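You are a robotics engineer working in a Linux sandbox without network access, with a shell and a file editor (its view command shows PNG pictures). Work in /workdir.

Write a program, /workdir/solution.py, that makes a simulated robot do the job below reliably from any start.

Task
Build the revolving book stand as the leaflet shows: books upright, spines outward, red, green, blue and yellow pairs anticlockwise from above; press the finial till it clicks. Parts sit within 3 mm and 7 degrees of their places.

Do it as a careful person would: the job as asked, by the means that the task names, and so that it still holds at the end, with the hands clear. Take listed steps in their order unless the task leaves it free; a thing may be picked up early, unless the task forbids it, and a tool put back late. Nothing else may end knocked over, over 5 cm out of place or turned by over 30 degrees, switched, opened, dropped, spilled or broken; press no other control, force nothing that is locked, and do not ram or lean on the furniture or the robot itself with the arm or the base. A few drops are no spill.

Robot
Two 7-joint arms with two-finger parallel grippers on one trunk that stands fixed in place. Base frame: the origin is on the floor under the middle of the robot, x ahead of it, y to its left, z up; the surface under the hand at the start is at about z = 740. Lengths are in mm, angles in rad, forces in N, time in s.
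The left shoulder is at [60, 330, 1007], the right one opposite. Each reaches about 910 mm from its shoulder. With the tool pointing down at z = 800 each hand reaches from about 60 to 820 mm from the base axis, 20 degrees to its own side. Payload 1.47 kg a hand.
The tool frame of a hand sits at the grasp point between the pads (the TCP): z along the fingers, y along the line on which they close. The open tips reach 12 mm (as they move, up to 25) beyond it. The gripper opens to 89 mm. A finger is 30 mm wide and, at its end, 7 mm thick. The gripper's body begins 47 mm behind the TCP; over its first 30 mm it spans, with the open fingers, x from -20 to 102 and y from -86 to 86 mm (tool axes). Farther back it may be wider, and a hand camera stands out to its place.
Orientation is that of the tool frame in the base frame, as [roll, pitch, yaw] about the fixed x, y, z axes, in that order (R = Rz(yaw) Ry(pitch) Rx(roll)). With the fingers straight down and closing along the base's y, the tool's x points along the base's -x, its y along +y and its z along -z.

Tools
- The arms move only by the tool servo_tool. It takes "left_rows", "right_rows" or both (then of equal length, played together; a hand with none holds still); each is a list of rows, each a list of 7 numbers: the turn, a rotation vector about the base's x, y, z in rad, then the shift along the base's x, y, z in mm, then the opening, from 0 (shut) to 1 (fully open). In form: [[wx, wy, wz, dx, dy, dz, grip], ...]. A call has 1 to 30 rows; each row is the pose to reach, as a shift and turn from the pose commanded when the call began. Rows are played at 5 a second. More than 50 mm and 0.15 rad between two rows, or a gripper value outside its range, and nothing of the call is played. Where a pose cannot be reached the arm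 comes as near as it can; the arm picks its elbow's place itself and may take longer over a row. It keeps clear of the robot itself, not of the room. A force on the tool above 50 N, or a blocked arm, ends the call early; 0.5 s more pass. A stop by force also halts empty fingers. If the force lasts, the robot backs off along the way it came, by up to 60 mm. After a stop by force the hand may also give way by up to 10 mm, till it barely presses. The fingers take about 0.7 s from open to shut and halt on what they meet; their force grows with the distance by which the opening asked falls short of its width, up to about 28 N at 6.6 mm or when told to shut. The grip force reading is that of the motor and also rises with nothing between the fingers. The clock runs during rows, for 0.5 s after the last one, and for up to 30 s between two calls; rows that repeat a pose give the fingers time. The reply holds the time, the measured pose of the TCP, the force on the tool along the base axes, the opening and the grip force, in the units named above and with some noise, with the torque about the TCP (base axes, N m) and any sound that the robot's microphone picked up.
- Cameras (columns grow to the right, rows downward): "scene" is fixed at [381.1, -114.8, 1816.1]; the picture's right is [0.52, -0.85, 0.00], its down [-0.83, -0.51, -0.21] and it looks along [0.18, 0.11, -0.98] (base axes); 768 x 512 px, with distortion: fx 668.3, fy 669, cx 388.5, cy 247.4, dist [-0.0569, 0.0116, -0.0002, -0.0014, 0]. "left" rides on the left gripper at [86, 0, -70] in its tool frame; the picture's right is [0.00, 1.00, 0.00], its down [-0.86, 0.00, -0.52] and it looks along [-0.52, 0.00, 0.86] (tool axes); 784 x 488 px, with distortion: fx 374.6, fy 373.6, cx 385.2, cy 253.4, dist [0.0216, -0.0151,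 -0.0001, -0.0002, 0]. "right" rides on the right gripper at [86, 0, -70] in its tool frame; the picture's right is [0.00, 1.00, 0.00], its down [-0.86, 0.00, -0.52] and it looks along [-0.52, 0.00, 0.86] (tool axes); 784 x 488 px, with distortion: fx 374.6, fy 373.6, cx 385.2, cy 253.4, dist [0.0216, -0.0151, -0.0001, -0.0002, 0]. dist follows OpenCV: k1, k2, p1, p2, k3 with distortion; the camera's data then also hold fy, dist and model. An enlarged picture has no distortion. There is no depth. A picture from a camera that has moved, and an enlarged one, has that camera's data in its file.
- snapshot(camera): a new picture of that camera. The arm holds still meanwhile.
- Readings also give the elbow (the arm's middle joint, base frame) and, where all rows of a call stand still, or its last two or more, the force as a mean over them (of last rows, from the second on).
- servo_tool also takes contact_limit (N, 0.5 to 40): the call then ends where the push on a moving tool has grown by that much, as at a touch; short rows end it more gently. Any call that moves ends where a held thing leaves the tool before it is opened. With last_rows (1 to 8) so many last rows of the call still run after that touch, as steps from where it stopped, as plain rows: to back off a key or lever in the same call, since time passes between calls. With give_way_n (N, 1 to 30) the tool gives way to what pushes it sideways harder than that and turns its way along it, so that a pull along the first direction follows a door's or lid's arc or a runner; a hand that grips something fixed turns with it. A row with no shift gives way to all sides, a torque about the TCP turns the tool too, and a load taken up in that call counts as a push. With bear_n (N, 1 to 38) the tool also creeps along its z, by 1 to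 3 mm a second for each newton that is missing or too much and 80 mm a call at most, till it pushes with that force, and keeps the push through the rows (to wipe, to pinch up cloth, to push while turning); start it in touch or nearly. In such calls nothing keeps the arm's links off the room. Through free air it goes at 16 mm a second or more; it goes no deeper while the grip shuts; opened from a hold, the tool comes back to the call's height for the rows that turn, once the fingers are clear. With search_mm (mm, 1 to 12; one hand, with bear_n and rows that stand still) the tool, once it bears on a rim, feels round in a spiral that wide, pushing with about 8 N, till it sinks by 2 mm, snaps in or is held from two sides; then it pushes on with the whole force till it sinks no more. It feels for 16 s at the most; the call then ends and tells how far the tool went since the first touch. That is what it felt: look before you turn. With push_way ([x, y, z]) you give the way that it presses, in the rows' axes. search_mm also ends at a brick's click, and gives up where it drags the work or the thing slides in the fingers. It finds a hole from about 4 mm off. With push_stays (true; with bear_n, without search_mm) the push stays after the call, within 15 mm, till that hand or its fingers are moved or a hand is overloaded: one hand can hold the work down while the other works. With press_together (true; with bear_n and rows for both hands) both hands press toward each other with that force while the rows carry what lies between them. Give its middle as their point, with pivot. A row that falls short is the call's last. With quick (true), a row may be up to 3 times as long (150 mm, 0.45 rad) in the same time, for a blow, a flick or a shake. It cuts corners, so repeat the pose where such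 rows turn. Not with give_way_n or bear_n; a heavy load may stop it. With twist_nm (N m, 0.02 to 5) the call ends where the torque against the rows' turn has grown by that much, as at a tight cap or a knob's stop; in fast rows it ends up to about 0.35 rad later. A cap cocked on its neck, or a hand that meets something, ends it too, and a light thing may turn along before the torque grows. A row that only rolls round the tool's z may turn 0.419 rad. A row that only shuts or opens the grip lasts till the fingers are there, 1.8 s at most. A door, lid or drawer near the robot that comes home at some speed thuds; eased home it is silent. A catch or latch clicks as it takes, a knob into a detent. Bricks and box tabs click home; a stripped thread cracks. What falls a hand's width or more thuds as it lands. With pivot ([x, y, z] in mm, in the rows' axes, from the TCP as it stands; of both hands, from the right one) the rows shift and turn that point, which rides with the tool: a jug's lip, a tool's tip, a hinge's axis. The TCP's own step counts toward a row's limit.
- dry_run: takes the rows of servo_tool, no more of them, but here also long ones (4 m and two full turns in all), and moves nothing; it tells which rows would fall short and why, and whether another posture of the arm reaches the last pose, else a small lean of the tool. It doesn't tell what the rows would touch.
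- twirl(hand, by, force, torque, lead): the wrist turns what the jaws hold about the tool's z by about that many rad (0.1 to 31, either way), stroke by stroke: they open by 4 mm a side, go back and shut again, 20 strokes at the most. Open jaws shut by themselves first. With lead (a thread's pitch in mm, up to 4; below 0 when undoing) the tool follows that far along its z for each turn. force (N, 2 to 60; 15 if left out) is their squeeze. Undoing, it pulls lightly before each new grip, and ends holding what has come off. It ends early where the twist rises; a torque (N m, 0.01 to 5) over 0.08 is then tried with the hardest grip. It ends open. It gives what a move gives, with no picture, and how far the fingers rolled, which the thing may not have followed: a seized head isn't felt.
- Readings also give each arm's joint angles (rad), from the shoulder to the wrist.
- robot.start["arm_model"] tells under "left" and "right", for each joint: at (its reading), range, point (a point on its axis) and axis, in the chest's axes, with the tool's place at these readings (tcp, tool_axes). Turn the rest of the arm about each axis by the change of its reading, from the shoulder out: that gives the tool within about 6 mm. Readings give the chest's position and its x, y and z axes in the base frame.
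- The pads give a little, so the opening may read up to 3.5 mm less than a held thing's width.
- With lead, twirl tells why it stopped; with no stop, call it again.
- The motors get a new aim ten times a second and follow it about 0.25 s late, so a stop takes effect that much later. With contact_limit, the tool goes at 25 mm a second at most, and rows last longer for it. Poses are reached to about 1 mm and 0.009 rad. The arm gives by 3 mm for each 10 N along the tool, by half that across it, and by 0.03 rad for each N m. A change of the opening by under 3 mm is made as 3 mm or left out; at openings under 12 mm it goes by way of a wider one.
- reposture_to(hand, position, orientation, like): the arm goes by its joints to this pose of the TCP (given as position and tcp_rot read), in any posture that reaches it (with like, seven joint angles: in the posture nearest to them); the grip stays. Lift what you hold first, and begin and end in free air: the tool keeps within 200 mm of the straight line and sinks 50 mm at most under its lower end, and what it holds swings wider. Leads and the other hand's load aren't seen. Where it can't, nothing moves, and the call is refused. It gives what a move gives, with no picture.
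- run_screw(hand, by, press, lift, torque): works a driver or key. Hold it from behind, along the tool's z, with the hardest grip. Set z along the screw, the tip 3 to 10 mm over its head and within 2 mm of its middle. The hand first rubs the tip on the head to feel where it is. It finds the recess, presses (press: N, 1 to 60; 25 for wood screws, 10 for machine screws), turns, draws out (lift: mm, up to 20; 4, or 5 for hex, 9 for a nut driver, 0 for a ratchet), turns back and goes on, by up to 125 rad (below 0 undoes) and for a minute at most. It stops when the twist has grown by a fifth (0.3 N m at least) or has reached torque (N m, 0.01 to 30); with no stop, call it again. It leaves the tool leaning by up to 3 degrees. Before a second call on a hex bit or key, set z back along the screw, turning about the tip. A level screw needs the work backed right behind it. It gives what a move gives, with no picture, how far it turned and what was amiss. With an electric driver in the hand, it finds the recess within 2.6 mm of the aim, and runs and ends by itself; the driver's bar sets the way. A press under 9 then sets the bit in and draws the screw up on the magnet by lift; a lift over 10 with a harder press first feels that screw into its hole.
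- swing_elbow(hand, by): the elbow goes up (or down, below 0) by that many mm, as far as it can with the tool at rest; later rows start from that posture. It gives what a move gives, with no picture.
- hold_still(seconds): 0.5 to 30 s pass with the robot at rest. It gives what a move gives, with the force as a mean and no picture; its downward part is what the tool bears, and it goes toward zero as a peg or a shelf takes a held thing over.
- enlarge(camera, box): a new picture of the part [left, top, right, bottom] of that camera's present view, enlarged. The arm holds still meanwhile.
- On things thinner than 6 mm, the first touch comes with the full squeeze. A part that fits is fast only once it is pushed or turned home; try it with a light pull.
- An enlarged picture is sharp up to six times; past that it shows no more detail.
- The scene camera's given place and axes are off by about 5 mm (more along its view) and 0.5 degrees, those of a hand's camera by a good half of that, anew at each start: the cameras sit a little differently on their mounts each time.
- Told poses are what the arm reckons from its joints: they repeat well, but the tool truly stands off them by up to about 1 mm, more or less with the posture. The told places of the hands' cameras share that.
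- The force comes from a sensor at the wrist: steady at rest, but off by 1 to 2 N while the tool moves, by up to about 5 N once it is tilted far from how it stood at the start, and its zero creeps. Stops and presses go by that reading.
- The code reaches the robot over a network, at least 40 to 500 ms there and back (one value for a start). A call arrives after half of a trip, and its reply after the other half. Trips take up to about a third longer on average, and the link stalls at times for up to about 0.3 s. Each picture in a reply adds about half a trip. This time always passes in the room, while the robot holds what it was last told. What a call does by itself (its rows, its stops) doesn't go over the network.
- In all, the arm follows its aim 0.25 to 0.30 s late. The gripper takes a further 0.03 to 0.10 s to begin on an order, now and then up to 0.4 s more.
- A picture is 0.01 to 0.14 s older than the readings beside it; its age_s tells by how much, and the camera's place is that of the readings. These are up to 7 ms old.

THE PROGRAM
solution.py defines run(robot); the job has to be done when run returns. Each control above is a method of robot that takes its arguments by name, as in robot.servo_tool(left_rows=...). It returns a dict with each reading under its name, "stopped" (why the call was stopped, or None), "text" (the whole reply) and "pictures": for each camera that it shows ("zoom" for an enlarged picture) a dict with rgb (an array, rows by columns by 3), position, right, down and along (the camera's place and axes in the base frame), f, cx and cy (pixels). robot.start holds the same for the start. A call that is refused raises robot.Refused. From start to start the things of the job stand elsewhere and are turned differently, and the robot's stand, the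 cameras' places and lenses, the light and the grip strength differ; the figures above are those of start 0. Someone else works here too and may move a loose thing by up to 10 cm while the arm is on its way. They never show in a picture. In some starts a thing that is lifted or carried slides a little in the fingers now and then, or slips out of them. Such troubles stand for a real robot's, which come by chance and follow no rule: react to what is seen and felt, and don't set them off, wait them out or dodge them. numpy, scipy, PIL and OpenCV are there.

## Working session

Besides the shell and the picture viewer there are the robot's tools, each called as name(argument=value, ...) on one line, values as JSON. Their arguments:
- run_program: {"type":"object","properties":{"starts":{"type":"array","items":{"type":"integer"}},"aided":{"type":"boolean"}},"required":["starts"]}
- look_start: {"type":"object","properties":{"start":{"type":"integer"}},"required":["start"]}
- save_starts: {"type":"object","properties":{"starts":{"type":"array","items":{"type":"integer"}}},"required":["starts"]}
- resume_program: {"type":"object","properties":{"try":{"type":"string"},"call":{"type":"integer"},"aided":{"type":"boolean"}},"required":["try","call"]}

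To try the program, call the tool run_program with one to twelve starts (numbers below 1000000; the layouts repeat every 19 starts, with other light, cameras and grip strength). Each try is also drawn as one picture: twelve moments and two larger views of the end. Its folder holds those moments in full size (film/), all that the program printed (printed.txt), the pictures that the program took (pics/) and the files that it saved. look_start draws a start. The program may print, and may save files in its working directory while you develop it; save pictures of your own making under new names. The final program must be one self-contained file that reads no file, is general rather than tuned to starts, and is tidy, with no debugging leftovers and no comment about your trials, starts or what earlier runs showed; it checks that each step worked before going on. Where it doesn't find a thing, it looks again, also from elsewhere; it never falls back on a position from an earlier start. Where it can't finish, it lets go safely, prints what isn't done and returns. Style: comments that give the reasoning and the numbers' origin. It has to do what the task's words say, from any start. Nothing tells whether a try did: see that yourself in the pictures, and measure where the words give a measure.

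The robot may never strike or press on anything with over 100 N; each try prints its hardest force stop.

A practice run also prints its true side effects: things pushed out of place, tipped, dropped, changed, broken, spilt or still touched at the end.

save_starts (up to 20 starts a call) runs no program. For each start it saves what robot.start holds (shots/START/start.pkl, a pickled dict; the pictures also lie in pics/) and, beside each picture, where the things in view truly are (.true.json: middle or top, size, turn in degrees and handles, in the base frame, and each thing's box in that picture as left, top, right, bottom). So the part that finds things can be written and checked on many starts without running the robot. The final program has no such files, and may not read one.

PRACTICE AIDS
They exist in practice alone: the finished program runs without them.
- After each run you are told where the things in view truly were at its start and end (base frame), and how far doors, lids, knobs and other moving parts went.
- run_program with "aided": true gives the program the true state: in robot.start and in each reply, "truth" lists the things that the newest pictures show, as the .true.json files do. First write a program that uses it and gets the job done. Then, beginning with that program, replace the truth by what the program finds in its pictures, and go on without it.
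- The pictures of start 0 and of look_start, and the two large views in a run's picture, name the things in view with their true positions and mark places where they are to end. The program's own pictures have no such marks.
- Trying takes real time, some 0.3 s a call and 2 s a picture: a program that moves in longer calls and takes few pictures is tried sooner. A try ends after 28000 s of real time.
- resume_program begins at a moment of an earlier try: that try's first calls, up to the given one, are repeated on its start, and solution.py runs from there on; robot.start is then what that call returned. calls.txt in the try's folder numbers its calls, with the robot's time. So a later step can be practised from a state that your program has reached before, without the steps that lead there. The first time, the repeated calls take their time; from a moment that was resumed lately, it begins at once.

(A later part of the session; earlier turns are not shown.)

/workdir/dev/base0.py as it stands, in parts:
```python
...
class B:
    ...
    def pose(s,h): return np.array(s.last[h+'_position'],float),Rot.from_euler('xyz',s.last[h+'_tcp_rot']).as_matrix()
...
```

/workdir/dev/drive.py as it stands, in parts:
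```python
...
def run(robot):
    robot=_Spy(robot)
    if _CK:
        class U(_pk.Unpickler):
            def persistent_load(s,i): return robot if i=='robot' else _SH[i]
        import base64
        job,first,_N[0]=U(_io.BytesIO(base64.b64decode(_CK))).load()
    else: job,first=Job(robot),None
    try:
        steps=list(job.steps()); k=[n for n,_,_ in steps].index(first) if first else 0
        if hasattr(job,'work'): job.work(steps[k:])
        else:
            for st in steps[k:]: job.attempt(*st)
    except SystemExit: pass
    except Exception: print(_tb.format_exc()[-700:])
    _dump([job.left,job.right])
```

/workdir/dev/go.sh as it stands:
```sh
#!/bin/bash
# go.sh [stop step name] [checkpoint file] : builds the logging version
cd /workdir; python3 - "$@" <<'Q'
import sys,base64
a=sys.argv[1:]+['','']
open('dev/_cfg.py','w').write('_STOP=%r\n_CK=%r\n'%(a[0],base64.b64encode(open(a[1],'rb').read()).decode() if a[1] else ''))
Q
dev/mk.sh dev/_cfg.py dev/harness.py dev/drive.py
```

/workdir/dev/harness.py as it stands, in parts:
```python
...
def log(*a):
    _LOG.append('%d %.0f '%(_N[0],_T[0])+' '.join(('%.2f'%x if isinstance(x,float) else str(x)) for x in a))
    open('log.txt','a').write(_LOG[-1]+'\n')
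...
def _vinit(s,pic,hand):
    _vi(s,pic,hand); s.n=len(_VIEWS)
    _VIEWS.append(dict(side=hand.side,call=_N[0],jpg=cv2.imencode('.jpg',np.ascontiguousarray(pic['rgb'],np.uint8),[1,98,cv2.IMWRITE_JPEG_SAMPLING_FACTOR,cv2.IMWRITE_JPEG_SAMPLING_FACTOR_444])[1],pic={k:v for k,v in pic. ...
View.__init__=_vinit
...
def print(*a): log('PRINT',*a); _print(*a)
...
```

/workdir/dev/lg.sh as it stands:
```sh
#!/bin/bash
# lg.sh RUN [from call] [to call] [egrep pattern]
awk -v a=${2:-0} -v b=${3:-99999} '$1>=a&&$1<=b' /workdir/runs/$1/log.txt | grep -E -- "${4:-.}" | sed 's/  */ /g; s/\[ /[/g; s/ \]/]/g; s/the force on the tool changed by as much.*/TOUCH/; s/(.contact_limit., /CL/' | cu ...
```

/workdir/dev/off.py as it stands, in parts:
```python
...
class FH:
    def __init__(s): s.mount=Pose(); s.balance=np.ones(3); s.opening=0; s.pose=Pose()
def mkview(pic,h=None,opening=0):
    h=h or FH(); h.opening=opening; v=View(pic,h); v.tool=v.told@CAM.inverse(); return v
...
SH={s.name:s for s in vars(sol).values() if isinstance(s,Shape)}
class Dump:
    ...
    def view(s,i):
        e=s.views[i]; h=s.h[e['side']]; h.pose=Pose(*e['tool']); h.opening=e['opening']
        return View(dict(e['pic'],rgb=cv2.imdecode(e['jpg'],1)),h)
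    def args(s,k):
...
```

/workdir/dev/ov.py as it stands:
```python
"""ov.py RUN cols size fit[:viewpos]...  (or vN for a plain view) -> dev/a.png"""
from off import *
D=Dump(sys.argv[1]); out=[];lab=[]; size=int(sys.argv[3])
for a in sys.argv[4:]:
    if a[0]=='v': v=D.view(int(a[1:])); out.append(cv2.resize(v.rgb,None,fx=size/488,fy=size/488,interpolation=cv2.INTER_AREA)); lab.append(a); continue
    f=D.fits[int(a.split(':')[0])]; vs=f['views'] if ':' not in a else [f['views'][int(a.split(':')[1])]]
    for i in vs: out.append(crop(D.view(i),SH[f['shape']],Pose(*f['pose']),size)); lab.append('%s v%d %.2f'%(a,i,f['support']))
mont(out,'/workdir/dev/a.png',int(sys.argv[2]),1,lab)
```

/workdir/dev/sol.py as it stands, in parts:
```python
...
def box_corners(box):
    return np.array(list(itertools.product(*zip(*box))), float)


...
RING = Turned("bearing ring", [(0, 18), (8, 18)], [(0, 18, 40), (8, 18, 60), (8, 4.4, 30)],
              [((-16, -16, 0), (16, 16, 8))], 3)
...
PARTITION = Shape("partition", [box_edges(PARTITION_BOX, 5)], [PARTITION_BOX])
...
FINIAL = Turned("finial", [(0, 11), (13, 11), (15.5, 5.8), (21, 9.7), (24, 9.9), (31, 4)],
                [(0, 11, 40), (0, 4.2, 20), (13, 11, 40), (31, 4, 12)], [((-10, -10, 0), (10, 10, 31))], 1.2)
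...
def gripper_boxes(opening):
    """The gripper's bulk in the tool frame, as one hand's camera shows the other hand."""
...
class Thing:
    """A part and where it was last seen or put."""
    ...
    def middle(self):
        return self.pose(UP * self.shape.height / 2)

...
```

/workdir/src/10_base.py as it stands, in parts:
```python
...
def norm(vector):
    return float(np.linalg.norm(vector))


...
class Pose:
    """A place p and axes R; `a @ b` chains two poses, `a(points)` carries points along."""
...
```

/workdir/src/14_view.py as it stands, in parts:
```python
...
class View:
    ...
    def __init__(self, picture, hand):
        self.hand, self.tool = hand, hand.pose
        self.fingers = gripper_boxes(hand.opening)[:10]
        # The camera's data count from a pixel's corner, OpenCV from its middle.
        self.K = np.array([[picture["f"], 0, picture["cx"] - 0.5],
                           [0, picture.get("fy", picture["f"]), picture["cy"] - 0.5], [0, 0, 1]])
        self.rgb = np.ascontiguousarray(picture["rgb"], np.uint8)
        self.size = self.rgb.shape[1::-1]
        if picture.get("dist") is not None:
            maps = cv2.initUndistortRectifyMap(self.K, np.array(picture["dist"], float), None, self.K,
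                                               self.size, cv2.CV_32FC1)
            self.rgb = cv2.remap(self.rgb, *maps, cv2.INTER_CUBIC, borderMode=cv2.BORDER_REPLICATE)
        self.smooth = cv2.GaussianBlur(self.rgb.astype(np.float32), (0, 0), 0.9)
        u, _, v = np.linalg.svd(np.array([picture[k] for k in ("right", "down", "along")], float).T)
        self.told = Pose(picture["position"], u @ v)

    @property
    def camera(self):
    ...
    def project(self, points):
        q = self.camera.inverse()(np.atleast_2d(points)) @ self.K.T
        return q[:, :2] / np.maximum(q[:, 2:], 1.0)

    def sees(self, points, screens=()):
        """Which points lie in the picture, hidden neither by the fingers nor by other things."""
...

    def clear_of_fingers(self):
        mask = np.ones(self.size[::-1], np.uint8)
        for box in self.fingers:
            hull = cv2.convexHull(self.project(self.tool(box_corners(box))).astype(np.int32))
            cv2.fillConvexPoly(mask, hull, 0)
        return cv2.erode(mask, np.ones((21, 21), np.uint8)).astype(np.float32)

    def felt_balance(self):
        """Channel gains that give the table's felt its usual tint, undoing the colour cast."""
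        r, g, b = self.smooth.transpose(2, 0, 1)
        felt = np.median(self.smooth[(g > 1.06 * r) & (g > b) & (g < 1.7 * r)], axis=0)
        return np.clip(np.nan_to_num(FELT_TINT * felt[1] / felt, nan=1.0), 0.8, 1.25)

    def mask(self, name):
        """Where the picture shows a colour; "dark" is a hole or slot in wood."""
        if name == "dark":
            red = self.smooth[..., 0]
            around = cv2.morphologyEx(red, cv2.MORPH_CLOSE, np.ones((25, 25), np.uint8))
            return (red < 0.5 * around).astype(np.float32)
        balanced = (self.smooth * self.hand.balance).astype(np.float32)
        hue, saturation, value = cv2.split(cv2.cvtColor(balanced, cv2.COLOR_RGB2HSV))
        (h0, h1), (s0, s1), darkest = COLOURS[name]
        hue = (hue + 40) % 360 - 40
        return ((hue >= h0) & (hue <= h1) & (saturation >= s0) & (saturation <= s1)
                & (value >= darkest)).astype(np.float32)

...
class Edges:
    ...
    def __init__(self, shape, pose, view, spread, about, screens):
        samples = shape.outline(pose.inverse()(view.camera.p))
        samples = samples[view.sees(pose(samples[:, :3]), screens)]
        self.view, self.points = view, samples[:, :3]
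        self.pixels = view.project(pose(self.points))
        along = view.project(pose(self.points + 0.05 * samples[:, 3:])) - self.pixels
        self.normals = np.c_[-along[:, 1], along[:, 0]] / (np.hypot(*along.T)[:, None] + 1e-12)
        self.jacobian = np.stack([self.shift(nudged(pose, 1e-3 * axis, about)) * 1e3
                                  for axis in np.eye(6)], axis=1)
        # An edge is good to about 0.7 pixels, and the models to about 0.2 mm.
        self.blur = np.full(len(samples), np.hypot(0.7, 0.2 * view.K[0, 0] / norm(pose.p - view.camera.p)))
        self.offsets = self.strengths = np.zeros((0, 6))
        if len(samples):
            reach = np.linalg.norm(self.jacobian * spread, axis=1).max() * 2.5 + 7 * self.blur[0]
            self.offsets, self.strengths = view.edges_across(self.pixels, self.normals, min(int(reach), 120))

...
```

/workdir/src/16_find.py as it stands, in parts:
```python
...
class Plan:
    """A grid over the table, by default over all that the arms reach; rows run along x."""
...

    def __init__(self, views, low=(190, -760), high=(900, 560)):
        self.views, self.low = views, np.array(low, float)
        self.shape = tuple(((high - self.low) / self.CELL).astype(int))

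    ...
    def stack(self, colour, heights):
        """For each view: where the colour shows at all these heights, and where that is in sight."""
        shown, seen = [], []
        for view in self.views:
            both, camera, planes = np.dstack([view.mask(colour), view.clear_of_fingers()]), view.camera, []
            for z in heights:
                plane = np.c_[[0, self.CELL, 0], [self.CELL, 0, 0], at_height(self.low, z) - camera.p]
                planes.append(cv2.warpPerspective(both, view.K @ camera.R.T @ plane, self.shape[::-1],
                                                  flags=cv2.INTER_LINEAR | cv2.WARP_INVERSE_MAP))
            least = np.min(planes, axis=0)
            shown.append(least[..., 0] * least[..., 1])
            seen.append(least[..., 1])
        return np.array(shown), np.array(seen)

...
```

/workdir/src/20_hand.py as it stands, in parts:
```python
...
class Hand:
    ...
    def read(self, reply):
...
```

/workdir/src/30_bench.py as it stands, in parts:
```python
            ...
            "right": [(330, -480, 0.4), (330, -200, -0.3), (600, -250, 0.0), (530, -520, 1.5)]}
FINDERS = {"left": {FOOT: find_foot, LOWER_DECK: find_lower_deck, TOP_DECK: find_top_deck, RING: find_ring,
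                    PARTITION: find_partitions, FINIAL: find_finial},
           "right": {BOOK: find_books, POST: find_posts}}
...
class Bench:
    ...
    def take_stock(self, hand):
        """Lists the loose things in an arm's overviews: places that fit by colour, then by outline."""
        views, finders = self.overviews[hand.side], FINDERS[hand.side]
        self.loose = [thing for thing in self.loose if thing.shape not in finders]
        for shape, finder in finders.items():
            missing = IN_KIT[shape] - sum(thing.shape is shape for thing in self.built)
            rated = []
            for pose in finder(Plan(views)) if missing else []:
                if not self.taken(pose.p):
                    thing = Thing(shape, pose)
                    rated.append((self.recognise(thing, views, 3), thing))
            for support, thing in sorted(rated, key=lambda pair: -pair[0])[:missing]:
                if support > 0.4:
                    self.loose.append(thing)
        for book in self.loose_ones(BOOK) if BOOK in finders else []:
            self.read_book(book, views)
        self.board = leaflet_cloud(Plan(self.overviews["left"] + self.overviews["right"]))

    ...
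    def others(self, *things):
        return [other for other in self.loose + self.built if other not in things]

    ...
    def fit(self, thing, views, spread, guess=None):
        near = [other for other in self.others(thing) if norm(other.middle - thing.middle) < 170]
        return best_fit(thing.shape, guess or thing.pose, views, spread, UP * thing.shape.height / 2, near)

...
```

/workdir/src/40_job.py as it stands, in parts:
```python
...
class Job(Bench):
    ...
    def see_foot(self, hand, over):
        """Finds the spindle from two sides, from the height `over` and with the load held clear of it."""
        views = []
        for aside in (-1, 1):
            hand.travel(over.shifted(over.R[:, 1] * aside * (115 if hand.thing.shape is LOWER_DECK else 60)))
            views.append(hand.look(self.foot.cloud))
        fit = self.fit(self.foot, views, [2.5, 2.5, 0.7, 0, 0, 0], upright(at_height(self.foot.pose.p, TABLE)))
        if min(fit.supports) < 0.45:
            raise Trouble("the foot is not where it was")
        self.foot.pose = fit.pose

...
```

run_program(starts=[0,1,11], aided=true)

```text
start 0: the program ran to its end; ended at 384 s after 171 calls; force stops 0; side effects: stand deck is still touched; picture: runs/009_start0/film.png
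truly, at the start (base frame, mm): weighted foot middle [565.0, -20.0, 818.0], turned 164.0 degrees; bearing ring middle [703.0, 57.0, 744.0], turned -129.0 degrees; lower deck middle [668.0, 306.0, 795.0], turned -93.0 degrees; top deck middle [502.0, 313.0, 759.0], turned -93.0 degrees; partition middle [448.0, 168.0, 792.0], turned -93.0 degrees; turned post middle [480.0, -191.0, 799.0], turned -90.0 degrees; miniature book middle [655.0, -246.0, 783.0], turned -87.0 degrees; miniature book middle [753.0, -347.0, 775.0], turned -32.0 degrees; partition middle [490.0, 166.0, 792.0], turned -93.0 degrees; turned post middle [480.0, -247.0, 799.0], turned -90.0 degrees; miniature book middle [537.0, -184.0, 783.0], turned 145.0 degrees; miniature book middle [574.0, -415.0, 775.0], turned 85.0 degrees; partition middle [532.0, 164.0, 792.0], turned -93.0 degrees; turned post middle [480.0, -303.0, 799.0], turned -90.0 degrees; miniature book middle [537.0, -303.0, 783.0], turned 77.0 degrees; miniature book middle [655.0, -188.0, 783.0], turned -92.0 degrees
truly, at the end (base frame, mm): weighted foot middle [527.0, -22.0, 818.0], turned 167.0 degrees; bearing ring middle [527.0, -21.0, 762.0], turned -129.0 degrees; lower deck middle [412.0, -21.0, 969.0], turned -90.0 degrees; top deck middle [502.0, 313.0, 759.0], turned -93.0 degrees; partition middle [448.0, 168.0, 792.0], turned -93.0 degrees; turned post middle [480.0, -191.0, 799.0], turned -90.0 degrees; miniature book middle [655.0, -246.0, 783.0], turned -87.0 degrees; miniature book middle [753.0, -347.0, 775.0], turned -32.0 degrees; partition middle [490.0, 166.0, 792.0], turned -93.0 degrees; turned post middle [480.0, -247.0, 799.0], turned -90.0 degrees; miniature book middle [537.0, -184.0, 783.0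], turned 145.0 degrees; miniature book middle [574.0, -415.0, 775.0], turned 85.0 degrees; partition middle [532.0, 164.0, 792.0], turned -93.0 degrees; turned post middle [480.0, -303.0, 799.0], turned -90.0 degrees; miniature book middle [537.0, -303.0, 783.0], turned 77.0 degrees; miniature book middle [655.0, -188.0, 783.0], turned -92.0 degrees
the lower deck, attempt 1: the foot is not where it was
the lower deck, attempt 2: the foot is not where it was
the lower deck, attempt 3: the foot is not where it was
the lower deck, attempt 4: the foot is not where it was
Traceback (most recent call last):
  File "solution.py", line 1476, in run
    for st in steps[k:]: job.attempt(*st)
                         ~~~~~~~~~~~^^^^^
  File "solution.py", line 1462, in _attempt
    return _att(s,name,hand,step)
  File "solution.py", line 1118, in attempt
    raise Trouble(f"gave up on {name}")
<run_path>.Trouble: gave up on the lower deck

start 1: the program ran to its end; ended at 339 s after 156 calls; force stops 0; side effects: stand deck is still touched; picture: runs/009_start1/film.png
truly, at the start (base frame, mm): weighted foot middle [374.0, -179.0, 818.0], turned 20.0 degrees; bearing ring middle [479.0, 15.0, 752.0], turned -72.0 degrees; lower deck middle [513.0, 170.0, 795.0], turned -86.0 degrees; top deck middle [347.0, 158.0, 759.0], turned -86.0 degrees; partition middle [311.0, 7.0, 792.0], turned -86.0 degrees; turned post middle [322.0, -337.0, 799.0], turned -89.0 degrees; miniature book middle [498.0, -389.0, 783.0], turned -86.0 degrees; miniature book middle [604.0, -557.0, 775.0], turned -155.0 degrees; partition middle [353.0, 10.0, 792.0], turned -86.0 degrees; turned post middle [323.0, -393.0, 799.0], turned -89.0 degrees; miniature book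 middle [370.0, -334.0, 783.0], turned 35.0 degrees; partition middle [395.0, 13.0, 792.0], turned -86.0 degrees; turned post middle [324.0, -449.0, 799.0], turned -89.0 degrees; miniature book middle [477.0, -490.0, 783.0], turned 45.0 degrees; miniature book middle [497.0, -331.0, 783.0], turned -91.0 degrees; partition middle [437.0, 16.0, 792.0], turned -86.0 degrees
truly, at the end (base frame, mm): weighted foot middle [374.0, -179.0, 818.0], turned 20.0 degrees; bearing ring middle [375.0, -179.0, 762.0], turned -72.0 degrees; lower deck middle [259.0, -180.0, 969.0], turned -90.0 degrees; top deck middle [347.0, 158.0, 759.0], turned -86.0 degrees; partition middle [311.0, 7.0, 792.0], turned -86.0 degrees; turned post middle [322.0, -337.0, 799.0], turned -89.0 degrees; miniature book middle [498.0, -389.0, 783.0], turned -86.0 degrees; miniature book middle [604.0, -557.0, 775.0], turned -155.0 degrees; partition middle [353.0, 10.0, 792.0], turned -86.0 degrees; turned post middle [323.0, -393.0, 799.0], turned -89.0 degrees; miniature book middle [370.0, -334.0, 783.0], turned 35.0 degrees; miniature book middle [285.0, -589.0, 775.0], turned -111.0 degrees; partition middle [395.0, 13.0, 792.0], turned -86.0 degrees; turned post middle [324.0, -449.0, 799.0], turned -89.0 degrees; miniature book middle [477.0, -490.0, 783.0], turned 45.0 degrees; miniature book middle [497.0, -331.0, 783.0], turned -91.0 degrees
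the lower deck, attempt 1: the foot is not where it was
the lower deck, attempt 2: the foot is not where it was
the lower deck, attempt 3: the foot is not where it was
the lower deck, attempt 4: the foot is not where it was
Traceback (most recent call last):
  File "solution.py", line 1476, in run
    for st in steps[k:]: job.attempt(*st)
                         ~~~~~~~~~~~^^^^^
  File "solution.py", line 1462, in _attempt
    return _att(s,name,hand,step)
  File "solution.py", line 1118, in attempt
    raise Trouble(f"gave up on {name}")
<run_path>.Trouble: gave up on the lower deck

start 11: the program ran to its end; ended at 374 s after 152 calls; force stops 0; side effects: stand deck is still touched; picture: runs/009_start11/film.png
truly, at the start (base frame, mm): weighted foot middle [459.0, -75.0, 818.0], turned -171.0 degrees; bearing ring middle [595.0, 2.0, 744.0], turned 5.0 degrees; lower deck middle [565.0, 263.0, 795.0], turned -88.0 degrees; top deck middle [399.0, 257.0, 759.0], turned -88.0 degrees; partition middle [357.0, 107.0, 792.0], turned -88.0 degrees; turned post middle [380.0, -241.0, 799.0], turned -90.0 degrees; miniature book middle [555.0, -296.0, 783.0], turned -87.0 degrees; miniature book middle [463.0, -354.0, 783.0], turned -93.0 degrees; partition middle [399.0, 109.0, 792.0], turned -88.0 degrees; turned post middle [380.0, -297.0, 799.0], turned -90.0 degrees; miniature book middle [463.0, -238.0, 783.0], turned -94.0 degrees; miniature book middle [349.0, -480.0, 775.0], turned 75.0 degrees; partition middle [441.0, 111.0, 792.0], turned -88.0 degrees; turned post middle [380.0, -353.0, 799.0], turned -90.0 degrees; miniature book middle [463.0, -412.0, 783.0], turned -88.0 degrees; miniature book middle [555.0, -238.0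, 783.0], turned -92.0 degrees
truly, at the end (base frame, mm): weighted foot middle [459.0, -75.0, 818.0], turned -171.0 degrees; lower deck middle [344.0, -75.0, 969.0], turned -90.0 degrees; top deck middle [399.0, 257.0, 759.0], turned -88.0 degrees; partition middle [358.0, 107.0, 792.0], turned -88.0 degrees; turned post middle [380.0, -241.0, 799.0], turned -90.0 degrees; miniature book middle [555.0, -296.0, 783.0], turned -87.0 degrees; miniature book middle [463.0, -354.0, 783.0], turned -93.0 degrees; partition middle [399.0, 109.0, 792.0], turned -88.0 degrees; turned post middle [380.0, -297.0, 799.0], turned -90.0 degrees; miniature book middle [463.0, -238.0, 783.0], turned -94.0 degrees; miniature book middle [349.0, -480.0, 775.0], turned 75.0 degrees; partition middle [441.0, 111.0, 792.0], turned -88.0 degrees; turned post middle [380.0, -353.0, 799.0], turned -90.0 degrees; miniature book middle [463.0, -412.0, 783.0], turned -88.0 degrees; partition middle [483.0, 112.0, 792.0], turned -88.0 degrees; turned post middle [380.0, -409.0, 799.0], turned -90.0 degrees
the lower deck, attempt 1: the foot is not where it was
the lower deck, attempt 2: the foot is not where it was
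the lower deck, attempt 3: the foot is not where it was
the lower deck, attempt 4: the foot is not where it was
Traceback (most recent call last):
  File "solution.py", line 1476, in run
    for st in steps[k:]: job.attempt(*st)
                         ~~~~~~~~~~~^^^^^
  File "solution.py", line 1462, in _attempt
    return _att(s,name,hand,step)
  File "solution.py", line 1118, in attempt
    raise Trouble(f"gave up on {name}")
<run_path>.Trouble: gave up on the lower deck
```

```bash
cd /workdir; W=900 dev/lg.sh 009_start1 0 50 'TAKE|CALIB'; W=130 dev/lg.sh 009_start0 30 90 'fit#.* (foot|lower)|STEP|LOWER|PRINT' | tail -22; cd dev; python3 ov.py 009_start0 4 390 $(grep 'fit#.* foot' ../runs/009_start0/log.txt | tail -1 | sed 's/.*fit#\([0-9]*\).*/\1/')
```

```text
11 22 TAKE_STOCK 1914 green book [287. -590. 738.] 159; yellow book [406. -392. 750.] -179; red book [606. -558. 737.] 115; blue book [482. -494. 746.] -45; red book [498. -390. 748.] -176; green book [373. -339. 745.] -55; blue book [496. -332. 747.] 179; yellow book [384. -446. 750.] -145; post [325. -395. 748.] 0; post [326. -451. 748.] 0; post [323. -339. 749.] 0; post [327. -506. 749.] -0
21 49 TAKE_STOCK 1479 foot [375. -180. 740.] -0; lower deck [513. 169. 749.] 4; top deck [348. 157. 749.] 4; bearing ring [479. 14. 748.] 0; partition [395. 13. 749.] 96; partition [438. 15. 748.] 94; partition [352. 11. 750.] 95; partition [313. 8. 749.] 89; finial [420. -426. 749.] 0
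31 85 CALIBRATE_ON [-2.11 0.43 0.48] [-0.06 0.32 -0.24]
31 85 TAKE_STOCK 1479 foot [375. -180. 742.] 0; lower deck [512. 169. 747.] 4; top deck [347. 157. 748.] 4; bearing ring [479. 14. 748.] 0; partition [311. 7. 750.] 95; partition [395. 13. 749.] 95; partition [436. 15. 748.] 95; partition [353. 10. 750.] 95; finial [421. -429. 749.] 0
31 88 fit#55 lower deck [14] s=1.00 [664.72 304.48 750.27] yaw -2.99 lean [0.16 0.26] step [-2.52 -3.47 -0.28] [-0.19 -0.07 -0.06]
31 88 fit#56 foot [6, 7, 8, 9] s=0.85 [564.81 -20.54 739.89] yaw 0.00 lean [0.01 0.17] step [1.31 -2.81 -0.11] [-0.17 0.01 0.]
31 88 fit#57 lower deck [6, 7, 8, 9] s=0.95 [667.25 304.89 747.8] yaw -2.71 lean [0.01 -0.] step [-1.23 -0.17 2.8] [0. 0.01 -0.21]
31 88 fit#58 lower deck [6, 7, 8, 9] s=0.59 [501.6 312.67 740.57] yaw -2.71 lean [0.02 0.16] step [-0.46 1.78 -4.43] [-0.16 0.02 -
31 88 STEP the foot
33 111 fit#89 foot [15] s=0.96 [564.7 -20.27 739.65] yaw 0.00 lean [-0.02 0.09] step [-0.14 0.17 -0.24] [0.08 -0.02 -0.]
35 113 fit#90 foot [15, 16] s=0.95 [564.53 -20.06 739.9] yaw 0.00 lean [0.02 0.09] step [-0.12 0.21 0.25] [-0. 0.04 -0.]
42 126 fit#91 foot [17] s=0.90 [525.42 -22.35 765.34] yaw -89.99 lean [-0.05 0.06] step [0.02 -0.36 -0.37] [0.14 -0.08 -0.]
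42 126 fit#92 foot [17] s=0.90 [525.44 -22.38 765.14] yaw -89.99 lean [-0.05 0.25] step [-0.32 -0.35 -0.57] [0.14 -0.27 -0.]
46 133 LOWER foot True [526.82 -22.15 740.34] 740.00
48 136 STEP the bearing ring
61 155 fit#95 foot [20, 21] s=0.95 [526.81 -21.67 739.95] yaw -0.00 lean [0. 0.] step [0.98 0.68 -0.05] [-0. 0. -0.]
67 166 LOWER bearing ring True [526.31 -21.91 826.23] 830.00
70 169 STEP making room
70 169 STEP the lower deck
72 173 fit#99 lower deck [24] s=0.97 [667.71 305.19 747.66] yaw -2.65 lean [-0.01 0.05] step [0.43 0.36 -0.15] [-0.05 -0.02 0.06]
74 175 fit#100 lower deck [24, 25] s=0.97 [667.65 305.21 747.74] yaw -2.64 lean [0. 0.08] step [-0.06 0.05 0.09] [-0.04 0.01 0.]
83 190 fit#101 foot [26, 27] s=0.23 [526.86 -21.94 739.52] yaw -0.00 lean [-0. 0.] step [0.05 -0.27 -0.48] [-0. -0. -0.]
83 190 PRINT the lower deck, attempt 1: the foot is not where it was
85 195 fit#102 lower deck [28] s=0.98 [668.34 305.25 773.68] yaw -2.53 lean [0.16 -0.04] step [-0.2 0.26 -0.16] [0.12 0.22 -0.02]
85 195 fit#103 lower deck [28] s=0.98 [668.34 305.26 773.69] yaw -2.53 lean [0.16 -0.03] step [-0.2 0.28 -0.15] [0.11 0.22 -0.02]
88 201 LOWER lower deck True [668.04 305.45 747.28] 747.74
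```

View /workdir/dev/a.png

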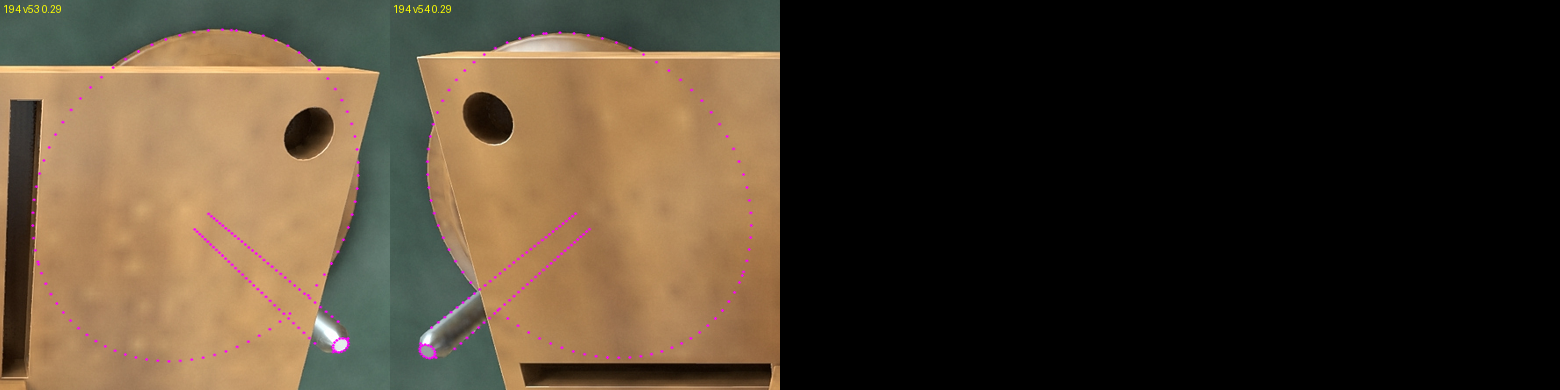

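```bash
cd /workdir; python3 - <<'P'
s=open('src/14_view.py').read()
s=s.replace('''        self.fingers = gripper_boxes(hand.opening)[:10]
''','''        self.fingers = gripper_boxes(hand.opening)[:10]
        self.load = [Thing(hand.thing.shape, hand.thing.pose)] if hand.thing else []
''').replace('''        samples = samples[view.sees(pose(samples[:, :3]), screens)]
''','''        screens = [*screens, *(load for load in view.load if load.shape is not shape)]
        samples = samples[view.sees(pose(samples[:, :3]), screens)]
''')
open('src/14_view.py','w').write(s)
s=open('src/30_bench.py').read()
s=s.replace('''        near = [other for other in self.others(thing) if norm''','''        near = [other for other in self.others(thing, self.working.thing) if norm''')
open('src/30_bench.py','w').write(s)
s=open('src/40_job.py').read()
s=s.replace('(115 if hand','(130 if hand')
open('src/40_job.py','w').write(s)
s=open('dev/off.py').read()
s=s.replace("s.opening=0; s.pose=Pose()","s.opening=0; s.pose=Pose(); s.thing=None").replace("h.opening=e['opening']\n","h.opening=e['opening']; h.thing=e.get('load') and Thing(SH[e['load'][0]],Pose(*e['load'][1:]))\n")
open('dev/off.py','w').write(s)
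s=open('dev/harness.py').read()
s=s.replace("truth=_TRUTH[0]))","truth=_TRUTH[0],load=hand.thing and (hand.thing.shape.name,hand.thing.pose.p,hand.thing.pose.R)))")
open('dev/harness.py','w').write(s)
s=open('dev/drive.py').read()
s=s.replace("    except Exception: print(_tb.format_exc()[-700:])","    except Trouble as t: print(t)\n    except Exception: print(_tb.format_exc()[-500:])")
open('dev/drive.py','w').write(s)
P
dev/go.sh
```

```text
(no output)
```

run_program(starts=[0,2,11], aided=true)

```text
start 0: the program ran to its end; ended at 302 s after 134 calls; force stops 0; side effects: none; picture: runs/010_start0/film.png
truly, at the start (base frame, mm): weighted foot middle [565.0, -20.0, 818.0], turned 164.0 degrees; bearing ring middle [703.0, 57.0, 744.0], turned -129.0 degrees; lower deck middle [668.0, 306.0, 795.0], turned -93.0 degrees; top deck middle [502.0, 313.0, 759.0], turned -93.0 degrees; partition middle [448.0, 168.0, 792.0], turned -93.0 degrees; turned post middle [480.0, -191.0, 799.0], turned -90.0 degrees; miniature book middle [655.0, -246.0, 783.0], turned -87.0 degrees; miniature book middle [753.0, -347.0, 775.0], turned -32.0 degrees; partition middle [490.0, 166.0, 792.0], turned -93.0 degrees; turned post middle [480.0, -247.0, 799.0], turned -90.0 degrees; miniature book middle [537.0, -184.0, 783.0], turned 145.0 degrees; miniature book middle [574.0, -415.0, 775.0], turned 85.0 degrees; partition middle [532.0, 164.0, 792.0], turned -93.0 degrees; turned post middle [480.0, -303.0, 799.0], turned -90.0 degrees; miniature book middle [537.0, -303.0, 783.0], turned 77.0 degrees; miniature book middle [655.0, -188.0, 783.0], turned -92.0 degrees
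truly, at the end (base frame, mm): weighted foot middle [527.0, -22.0, 818.0], turned 167.0 degrees; lower deck middle [526.0, -21.0, 813.0], turned -90.0 degrees; top deck middle [502.0, 313.0, 759.0], turned -93.0 degrees; partition middle [448.0, 168.0, 792.0], turned -93.0 degrees; turned post middle [480.0, -191.0, 799.0], turned -90.0 degrees; miniature book middle [655.0, -246.0, 783.0], turned -87.0 degrees; miniature book middle [753.0, -347.0, 775.0], turned -32.0 degrees; partition middle [490.0, 166.0, 792.0], turned -93.0 degrees; turned post middle [480.0, -247.0, 799.0], turned -90.0 degrees; miniature book middle [537.0, -184.0, 783.0], turned 145.0 degrees; miniature book middle [574.0, -415.0, 775.0], turned 85.0 degrees; partition middle [532.0, 164.0, 792.0], turned -93.0 degrees; turned post middle [480.0, -303.0, 799.0], turned -90.0 degrees; miniature book middle [537.0, -303.0, 783.0], turned 77.0 degrees; miniature book middle [655.0, -188.0, 783.0], turned -92.0 degrees; partition middle [574.0, 162.0, 792.0], turned -93.0 degrees
partition 1, attempt 1: the partition is not where it was seen
partition 1, attempt 2: there is no room for the fingers round the partition
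partition 1, attempt 3: the partition is not where it was seen
partition 1, attempt 4: there is no room for the fingers round the partition
gave up on partition 1

start 2: the program ran to its end; ended at 659 s after 349 calls; force stops 0; side effects: none; picture: runs/010_start2/film.png
truly, at the start (base frame, mm): weighted foot middle [488.0, -44.0, 818.0], turned 7.0 degrees; bearing ring middle [524.0, 178.0, 752.0], turned 60.0 degrees; lower deck middle [518.0, 293.0, 795.0], turned -90.0 degrees; top deck middle [352.0, 293.0, 759.0], turned -90.0 degrees; partition middle [305.0, 145.0, 792.0], turned -90.0 degrees; turned post middle [349.0, -175.0, 799.0], turned -102.0 degrees; miniature book middle [509.0, -265.0, 783.0], turned -99.0 degrees; miniature book middle [377.0, -434.0, 775.0], turned 89.0 degrees; partition middle [347.0, 145.0, 792.0], turned -90.0 degrees; turned post middle [338.0, -230.0, 799.0], turned -102.0 degrees; miniature book middle [431.0, -189.0, 783.0], turned -106.0 degrees; miniature book middle [485.0, -379.0, 783.0], turned -98.0 degrees; partition middle [389.0, 145.0, 792.0], turned -90.0 degrees; turned post middle [326.0, -285.0, 799.0], turned -102.0 degrees; miniature book middle [377.0, -311.0, 783.0], turned -44.0 degrees; miniature book middle [521.0, -209.0, 783.0], turned -104.0 degrees
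truly, at the end (base frame, mm): weighted foot middle [488.0, -44.0, 818.0], turned 7.0 degrees; bearing ring middle [489.0, -45.0, 762.0], turned 55.0 degrees; lower deck middle [489.0, -44.0, 813.0], turned -90.0 degrees; top deck middle [352.0, 293.0, 759.0], turned -90.0 degrees; partition middle [475.0, -88.0, 815.0], turned -90.0 degrees; turned post middle [553.0, 21.0, 822.0], turned 169.0 degrees; miniature book middle [444.0, -52.0, 816.0], turned -90.0 degrees; miniature book middle [377.0, -434.0, 775.0], turned 89.0 degrees; partition middle [446.0, -31.0, 815.0], turned 0.0 degrees; turned post middle [423.0, 20.0, 821.0], turned 31.0 degrees; miniature book middle [431.0, -189.0, 783.0], turned -106.0 degrees; miniature book middle [485.0, -379.0, 783.0], turned -98.0 degrees; partition middle [502.0, 0.0, 816.0], turned 90.0 degrees; turned post middle [424.0, -109.0, 821.0], turned 87.0 degrees; miniature book middle [377.0, -311.0, 783.0], turned -44.0 degrees; miniature book middle [521.0, -209.0, 783.0], turned -104.0 degrees
red book 2, attempt 1: there is no room for the fingers round the red book
red book 2, attempt 2: there is no room for the fingers round the red book
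red book 2, attempt 3: there is no room for the fingers round the red book
red book 2, attempt 4: there is no room for the fingers round the red book
gave up on red book 2

start 11: the program ran to its end; ended at 902 s after 481 calls; force stops 0; side effects: stand red1 is still touched; picture: runs/010_start11/film.png
truly, at the start (base frame, mm): weighted foot middle [459.0, -75.0, 818.0], turned -171.0 degrees; bearing ring middle [595.0, 2.0, 744.0], turned 5.0 degrees; lower deck middle [565.0, 263.0, 795.0], turned -88.0 degrees; top deck middle [399.0, 257.0, 759.0], turned -88.0 degrees; partition middle [357.0, 107.0, 792.0], turned -88.0 degrees; turned post middle [380.0, -241.0, 799.0], turned -90.0 degrees; miniature book middle [555.0, -296.0, 783.0], turned -87.0 degrees; miniature book middle [463.0, -354.0, 783.0], turned -93.0 degrees; partition middle [399.0, 109.0, 792.0], turned -88.0 degrees; turned post middle [380.0, -297.0, 799.0], turned -90.0 degrees; miniature book middle [463.0, -238.0, 783.0], turned -94.0 degrees; miniature book middle [349.0, -480.0, 775.0], turned 75.0 degrees; partition middle [441.0, 111.0, 792.0], turned -88.0 degrees; turned post middle [380.0, -353.0, 799.0], turned -90.0 degrees; miniature book middle [463.0, -412.0, 783.0], turned -88.0 degrees; miniature book middle [555.0, -238.0, 783.0], turned -92.0 degrees
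truly, at the end (base frame, mm): weighted foot middle [459.0, -75.0, 818.0], turned -171.0 degrees; lower deck middle [459.0, -75.0, 814.0], turned -90.0 degrees; top deck middle [398.0, 257.0, 759.0], turned -88.0 degrees; partition middle [416.0, -59.0, 815.0], turned -180.0 degrees; turned post middle [523.0, -10.0, 823.0], turned -165.0 degrees; miniature book middle [415.0, -82.0, 816.0], turned -90.0 degrees; miniature book middle [392.0, -83.0, 885.0], turned -90.0 degrees; partition middle [471.0, -31.0, 816.0], turned 90.0 degrees; turned post middle [394.0, -10.0, 821.0], turned 31.0 degrees; miniature book middle [463.0, -238.0, 783.0], turned -94.0 degrees; miniature book middle [349.0, -480.0, 775.0], turned 75.0 degrees; partition middle [503.0, -88.0, 816.0], turned -180.0 degrees; turned post middle [394.0, -140.0, 821.0], turned 97.0 degrees; miniature book middle [463.0, -412.0, 783.0], turned -88.0 degrees; miniature book middle [555.0, -238.0, 783.0], turned -92.0 degrees; partition middle [447.0, -118.0, 815.0], turned -90.0 degrees
partition 3, attempt 1: the partition is not where it was seen
partition 4, attempt 1: the partition is not where it was seen
partition 4, attempt 2: the partition is not where it was seen
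partition 4, attempt 3: the partition is not where it was seen
red book 1, attempt 1: the red book does not go to its place
red book 1, attempt 2: the red book does not go down onto the deck
red book 1, attempt 3: the red book does not go down onto the deck
red book 1, attempt 4: the red book does not go down onto the deck
gave up on red book 1
```

```bash
cd /workdir; for r in 010_start2 010_start11; do W=130 dev/lg.sh $r 0 9999 'STEP (part|post|red)|LOWER.*False|PRINT|SEE_BOOK' | tr '\n' '|'; echo; done; W=1000 dev/lg.sh 010_start0 30 32 'TAKE';  n=$(grep 'STEP red book 1' runs/010_start11/log.txt | cut -d' ' -f1); W=150 dev/lg.sh 010_start11 $((n+8)) $((n+30)) | sed 's/j357 [^]]*]//; s/ step .*//'
```

```text
77 178 STEP partition 1|98 208 STEP partition 2|123 246 STEP partition 3|149 288 STEP partition 4|194 366 STEP post 1|214 406 STEP post 2|236 442 STEP post 3|258 477 STEP post 4|278 507 STEP red book 1|300 547 SEE_BOOK [21.51 -0.04 -0.15] yaw 0.13 lean [0.43 0.15]|305 555 SEE_BOOK [-0.44 0.13 -0.02] yaw -0.51 lean [-0.05 0.1]|305 555 STEP red book 2|310 566 PRINT red book 2, attempt 1: there is no room for the fingers round the red book|323 597 PRINT red book 2, attempt 2: there is no room for the fingers round the red book|336 627 PRINT red book 2, attempt 3: there is no room for the fingers round the red book|349 658 PRINT red book 2, attempt 4: there is no room for the fingers round the red book|349 658 PRINT gave up on red book 2|
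80 184 STEP partition 1|104 217 STEP partition 2|125 250 STEP partition 3|127 254 PRINT partition 3, attempt 1: the partition is not where it was seen|160 318 STEP partition 4|162 322 PRINT partition 4, attempt 1: the partition is not where it was seen|173 354 PRINT partition 4, attempt 2: the partition is not where it was seen|184 386 PRINT partition 4, attempt 3: the partition is not where it was seen|239 494 STEP post 1|260 532 STEP post 2|282 567 STEP post 3|303 600 LOWER post False [393.18 -139.1 773.78] 771.44|308 607 LOWER post False [392.68 -138.9 773.38] 771.44|313 614 LOWER post False [393.52 -139.6 773.7] 771.44|321 623 LOWER post False [393.66 -138.06 773.31] 771.51|326 630 LOWER post False [393.19 -138.33 773.11] 771.51|333 639 STEP post 4|353 668 STEP red book 1|375 707 SEE_BOOK [23.02 -1.35 -0.02] yaw -0.56 lean [0.06 -0.02]|380 715 SEE_BOOK [-0.84 -1.41 0.01] yaw -0.21 lean [-0.21 0.03]|385 721 SEE_BOOK [-1.5 -1.52 0.03] yaw -0.04 lean [-0.12 -0.01]|389 728 PRINT red book 1, attempt 1: the red book does not go to its place|414 780 LOWER red book False [391.78 -82.64 849.13] 780.15|414 780 PRINT red book 1, attempt 2: the red book does not go down onto the deck|449 842 LOWER red book False [391.98 -82.85 848.93] 780.32|449 842 PRINT red book 1, attempt 3: the red book does not go down onto the deck|481 902 LOWER red book False [392.11 -82.56 848.52] 780.32|481 902 PRINT red book 1, attempt 4: the red book does not go down onto the deck|481 902 PRINT gave up on red book 1|
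31 84 TAKE_STOCK 2668 foot [565. -20. 740.] 0; lower deck [667. 305. 748.] -3; top deck [501. 313. 748.] -3; bearing ring [702. 57. 740.] -0; partition [442. -289. 746.] 90; partition [442. -259. 751.] 90; partition [797. 81. 746.] 94; finial [600. -278. 741.] 0
361 680 . r ser 4 [0. 0. 25.] -> [537.8, -297.1, 850.2] F [-0.4, -0.3, -0.8] o 24.00  
362 682 . r ser 5 [0. 0. 148.] -> [537.0, -296.8, 998.2] F [-0.5, -0.4, -0.4] o 24.00  
363 685 . r ser 10 [-163.5 215.2 0.1] -> [374.6, -81.7, 997.9] F [-0.4, -0.4, -0.6] o 24.00  
364 685 fit#429 book [108] s=0.96 [390.9 -81.72 919.59] yaw 179.72 lean [-0.18 -0.41]
364 685 fit#430 book [108] s=0.83 [391.05 -81.55 918.67] yaw 179.52 lean [-0.79 -0.54]
364 685 SEE_LOAD red book [16.61 0.04 78.24] yaw -0.13 lean [-0.41 0.32]
365 685 fit#431 lower deck [109] s=0.67 [458.48 -74.49 765.7] yaw 0.38 lean [-0.32 -0.31]
366 688 . r ser 3 [0. -1.1 -47.7] -> [374.2, -83.1, 950.2] F [-0.5, -0.4, -0.5] o 24.00  
366 688 SETTLE [0.15 0.27 -0.39] yaw -0.14 lean [-0.14 0.1]
367 690 . r ser 7 [0. 0. -9.] CL3) -> [374.2, -82.4, 941.7] F [-0.5, -0.3, -0.6] o 24.00  
368 694 . r ser 16 [0. 0. -79.1] CL6) -> [373.8, -82.9, 862.3] F [-0.5, -0.4, -0.5] o 24.00  
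369 696 . r ser 6 [0. 0. -7.7] CL3) -> [374.7, -82.4, 858.4] F [-0.4, -0.4, 0.7] o 24.00  {'stopped': "stopped in row 6 (right han
369 696 LOWER red book True [391.16 -82.31 780.13] 780.28
370 697 . r ser 1 [0. 0. 0.] -> [374.2, -83.0, 858.4] F [-0.6, -0.3, 0.0] o 30.10  
371 698 . r ser 3 [-8. -0.1 22.] -> [365.4, -82.9, 879.9] F [-0.6, -0.3, 0.1] o 30.10  
372 700 . r ser 3 [0. 0. 65.7] -> [366.0, -82.9, 945.9] F [-0.2, -0.4, 0.0] o 30.10  
373 705 . r ser 20 [3.6 -0.1 1.7] -> [369.6, -83.6, 947.1] F [-0.5, -0.4, -0.2] o 12.00  
374 707 . r ser 6 [0.5 -0. 0.3] -> [370.9, -82.7, 947.7] F [-0.6, -0.5, -0.1] o 12.00  
375 707 fit#432 lower deck [110] s=0.83 [459.15 -74.66 765.78] yaw 0.61 lean [-0.19 -0.31]
375 707 fit#433 book [110] s=0.77 [391.35 -81.8 780.49] yaw -179.95 lean [-0.25 -0.28]
375 707 SEE_BOOK [23.02 -1.35 -0.02] yaw -0.56 lean [0.06 -0.02]
376 709 . r ser 5 [-27.3 0.5 -131.] -> [342.8, -82.5, 816.8] F [-0.7, -0.4, 0.1] o 12.00  
377 712 . r ser 10 [28. -1.1 0.1] CL6) -> [371.1, -83.9, 817.0] F [-0.8, -0.4, 0.1] o 12.00  
378 713 . r ser 2 [-8. -0.1 -0.] -> [363.3, -84.0, 817.2] F [-0.5, -0.2, 0.0] o 12.00  
379 715 . r ser 4 [0. 0. 130.9] -> [363.1, -83.9, 947.8] F [-0.5, -0.7, -0.2] o 12.00  
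380 715 fit#434 lower deck [111] s=0.88 [459.54 -74.37 765.32] yaw 0.58 lean [-0.13 -0.31]
380 715 fit#435 book [111] s=0.90 [415.61 -81.19 780.2] yaw -179.63 lean [0.08 -0.34]
380 715 SEE_BOOK [-0.84 -1.41 0.01] yaw -0.21 lean [-0.21 0.03]
381 717 . r ser 5 [4.2 1.9 -131.3] -> [367.5, -81.7, 816.4] F [-0.8, -0.5, 0.3] o 12.00  
382 718 . r ser 2 [4.1 -1.4 0.1] CL6) -> [371.7, -83.1, 816.4] F [-0.6, -0.2, 0.1] o 12.00  
383 720 . r ser 2 [-8. -0.1 -0.1] -> [363.8, -83.6, 816.7] F [-0.5, 0.0, -0.1] o 12.00  
```

```bash
cd /workdir; python3 - <<'P'
s=open('src/14_view.py').read()
a=s.index('    def clear_of_fingers'); b=s.index('    def felt_balance')
s=s[:a]+'''    def clear_of(self, screens):
        """Where the picture shows neither the fingers nor these things."""
        mask = np.ones(self.size[::-1], np.uint8)
        for pose, boxes in [(self.tool, self.fingers)] + [(t.pose, t.shape.boxes) for t in screens]:
            for low, high in boxes:
                corners = self.project(pose(box_corners((np.add(low, -3), np.add(high, 3)))))
                cv2.fillConvexPoly(mask, cv2.convexHull(np.clip(corners, -9999, 9999).astype(np.int32)), 0)
        return mask.astype(np.float32)

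'''+s[b:]
s=s.replace('''    def mask(self, name):
        """Where''','''    def mask(self, name):
        if name not in self.masks:
            self.masks[name] = self.segment(name)
        return self.masks[name]

    def segment(self, name):
        """Where''').replace('''        self.told = Pose(picture["position"], u @ v)
''','''        self.told = Pose(picture["position"], u @ v)
        self.masks = {}
''')
open('src/14_view.py','w').write(s)
s=open('src/16_find.py').read()
s=s.replace('''def __init__(self, views, low=(190, -760), high=(900, 560)):
        self.views, self.low = views, np.array(low, float)''','''def __init__(self, views, screens=(), low=(190, -760), high=(900, 560)):
        self.views, self.low = views, np.array(low, float)
        self.clear = [view.clear_of(screens) for view in views]''').replace('''for view in self.views:
            both, camera, planes = np.dstack([view.mask(colour), view.clear_of_fingers()])''','''for view, clear in zip(self.views, self.clear):
            both, camera, planes = np.dstack([view.mask(colour), clear])''')
open('src/16_find.py','w').write(s)
s=open('src/30_bench.py').read()
s=s.replace('finder(Plan(views))','finder(Plan(views, self.others()))').replace('''TOP_DECK: find_top_deck, RING: find_ring,
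                    PARTITION: find_partitions, FINIAL''','''TOP_DECK: find_top_deck,
                    PARTITION: find_partitions, RING: find_ring, FINIAL''')
open('src/30_bench.py','w').write(s)
P
dev/go.sh; cd dev; cat > t_stock.py <<'P'
from off import *
def load(run):
    b=Bench.__new__(Bench); b.loose=[];b.built=[];b.board=np.zeros((0,3))
    if run.startswith('006'):
        L=pickle.load(open('/workdir/runs/'+run+'/log.pkl','rb')); H={'left':FH(),'right':FH()}
        b.overviews={s:[mkview(e['pic'],H[s]) for e in L if e['side']==s] for s in H}
        for s in H: H[s].balance=b.overviews[s][0].felt_balance(); H[s].side=s
        T=[t for e in L for t in e['truth']]
    else:
        D=Dump(run); H=D.h; b.overviews={'right':[D.view(i) for i in range(2,6)],'left':[D.view(i) for i in range(6,10)]}
        T=[t for e in D.views[2:10] for t in e['truth'] or []]
    b.left,b.right=H['left'],H['right']; b.working=b.left
    return b,T
if __name__=='__main__':
  rec=Bench.recognise
  for run in sys.argv[1:]:
    b,T=load(run); out=[]
    def r2(s,t,*a):
        sc=t.pose.score; r=rec(s,t,*a); out.append((t,sc,r)); return r
    Bench.recognise=r2; t0=time.time()
    b.take_stock(b.right); b.take_stock(b.left); line=run; last=None
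    for t,sc,r in out:
        d=[norm(t.middle[:2]-q['centre'][:2]) for q in T if t.shape.name in q['name']]
        if t.shape is not last: line+=' |'+t.shape.name[:4]; last=t.shape
        line+=' %d,%d'%(sc*100,r*100)+('/%d'%min(d) if d and min(d)<20 else '')+('' if t in b.loose else 'x')+(t.colour or '')[:1]
    print(line,'%.0fs'%(time.time()-t0),flush=True)
P
export OMP_NUM_THREADS=1 OPENBLAS_NUM_THREADS=1; python3 t_stock.py 009_start1 010_start0 010_start2 010_start11 & python3 t_stock.py 006_start22 006_start23 006_start24 006_start25 006_start28; wait
```

```text
009_start1 |book 93,61/6g 92,63/6b 92,64/2r 89,71/2g 89,60/1b 89,61/1r 86,64y 81,56y 56,46x 53,38x 52,43x 51,31x |post 85,73/2 84,71/2 66,27x 66,13x 65,73/2 64,20x |foot 89,82/1 |lowe 65,84/1 48,55x |top  74,88/1 |part 73,75/0 68,71/0 66,73/1 59,72/0 54,36x 50,27x |bear 95,94/1 58,23x |fini 89,45 53,38x 21s
006_start22 |book 92,77/1r 92,69/0r 91,63/2b 91,65/1g 88,64/1g 87,63y 85,54y 76,69/2b 50,17x 47,23x 43,25x 41,25x |post 98,66/1 94,71 91,66/1 86,69/1 65,21x 65,14x |foot 93,84/2 |lowe 70,79/3 43,50x |top  79,88/3 |part 77,88/2 76,79/3 71,33x 62,72/3 59,29x |bear 93,91/3 50,28x 40,21x |fini 74,51 55,45x 53,39x 33,27x 29,22x 23s
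010_start0 |book 93,54/0r 87,55y 85,46/1g 83,55/4b 79,43y 76,52/3b 75,61/1r 73,55/2g 53,17x 48,4x 46,24x 46,20x |post 92,56/1 88,60/1 85,66/2 82,67/2 54,10x 53,17x |foot 93,85/0 |lowe 72,95/1 51,59x |top  85,96/0 |part 72,71 69,57 53,55 52,14x 52,18x 51,40 |bear 73,94/1 45,37x |fini 66,63 56,48x 30,31x 21s
006_start23 |book 93,67/1g 91,51/1b 89,67/1r 87,64y 87,67/3r 82,58/6g 81,58/2b 74,69y 56,18x 50,29x 50,16x 50,29x |post 93,69/2 82,66/2 74,66/2 69,21x 65,24x 65,41 |foot 93,73/4 45,8x |lowe 57,76/5 41,45x |top  55,73/4 |part 67,19x 59,27x 55,49/8 54,61 52,21x 52,12x |bear 95,71/5 53,17x |fini 73,37x 40,27x 34,33x 21s
010_start2 |book 97,77/0g 95,69/3b 95,76/1r 92,72/0r 91,65/0g 87,65y 83,79y 82,63/0b 51,31x 48,27x 47,38x 45,34x |post 91,71/0 89,69 89,71/0 75,25x 72,68/0 65,22x |foot 95,90/0 |lowe 74,87/1 52,56x |top  87,94/0 |part 84,75/0 80,66/0 76,64/0 70,84/0 |bear 94,94/0 57,25x |fini 88,49 52,28x 20s
006_start24 |book 94,74/3g 93,67/4r 92,72/4r 91,63/4g 90,66/3b 89,65/4b 89,60y 86,79y 54,26x 53,36x 49,24x 48,27x |post 98,70/2 96,62/2 91,64/3 71,52 71,24x 67,29x |foot 94,87/3 45,5x |lowe 63,91/2 56,53x |top  67,86/2 |part 83,75/2 73,77 58,73/3 57,29x 54,18x 53,31x |bear 97,96/3 56,21x |fini 80,43x 54,35x 28,56 19s
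006_start25 |book 91,56/7g 90,63/5b 89,64/6g 87,55/6b 87,69/5r 83,65/4r 80,57y 79,71y 52,32x 50,27x 46,18x 44,33x |post 93,56 90,61/5 85,57/5 81,66/5 69,15x 59,20x |foot 95,86/3 |lowe 51,53x 50,84/4 |top  63,92/5 |part 93,81/4 85,74/4 81,80 71,78/4 51,14x |bear 96,92/4 61,25x |fini 92,44x 58,58 17s
010_start11 |book 96,66/0g 94,58/0g 94,65/0r 91,62y 90,54/0b 90,63y 90,66/0r 84,60/1b 46,39x 45,23x 44,32x 43,28x |post 99,72 96,76/0 94,74/0 92,66/0 71,23x 65,23x |foot 94,88/1 46,8x |lowe 71,90/1 50,57x |top  84,96/1 30,29x |part 77,20x 73,17x 64,77/2 62,80/2 58,12x |bear 93,91/1 42,30x |fini 78,73 55,42x 28,60x 23s
006_start28 |book 97,73/3g 95,65/5r 94,70/2g 94,69/2b 94,71y 93,59/2r 90,63/2b 89,71y 56,28x 54,3x 54,16x 49,26x |post 72,69/3 71,69 64,11x 60,20x 60,6x 60,77/2 |foot 86,89/0 |lowe 76,92/1 39,37x |top  71,91/1 |part 68,83/1 60,31x 59,22x 57,74 56,85/1 55,24x |bear 95,95/1 59,23x 38,27x |fini 87,49 60,32x 56,38x 51,33x 28,48x 20s
```

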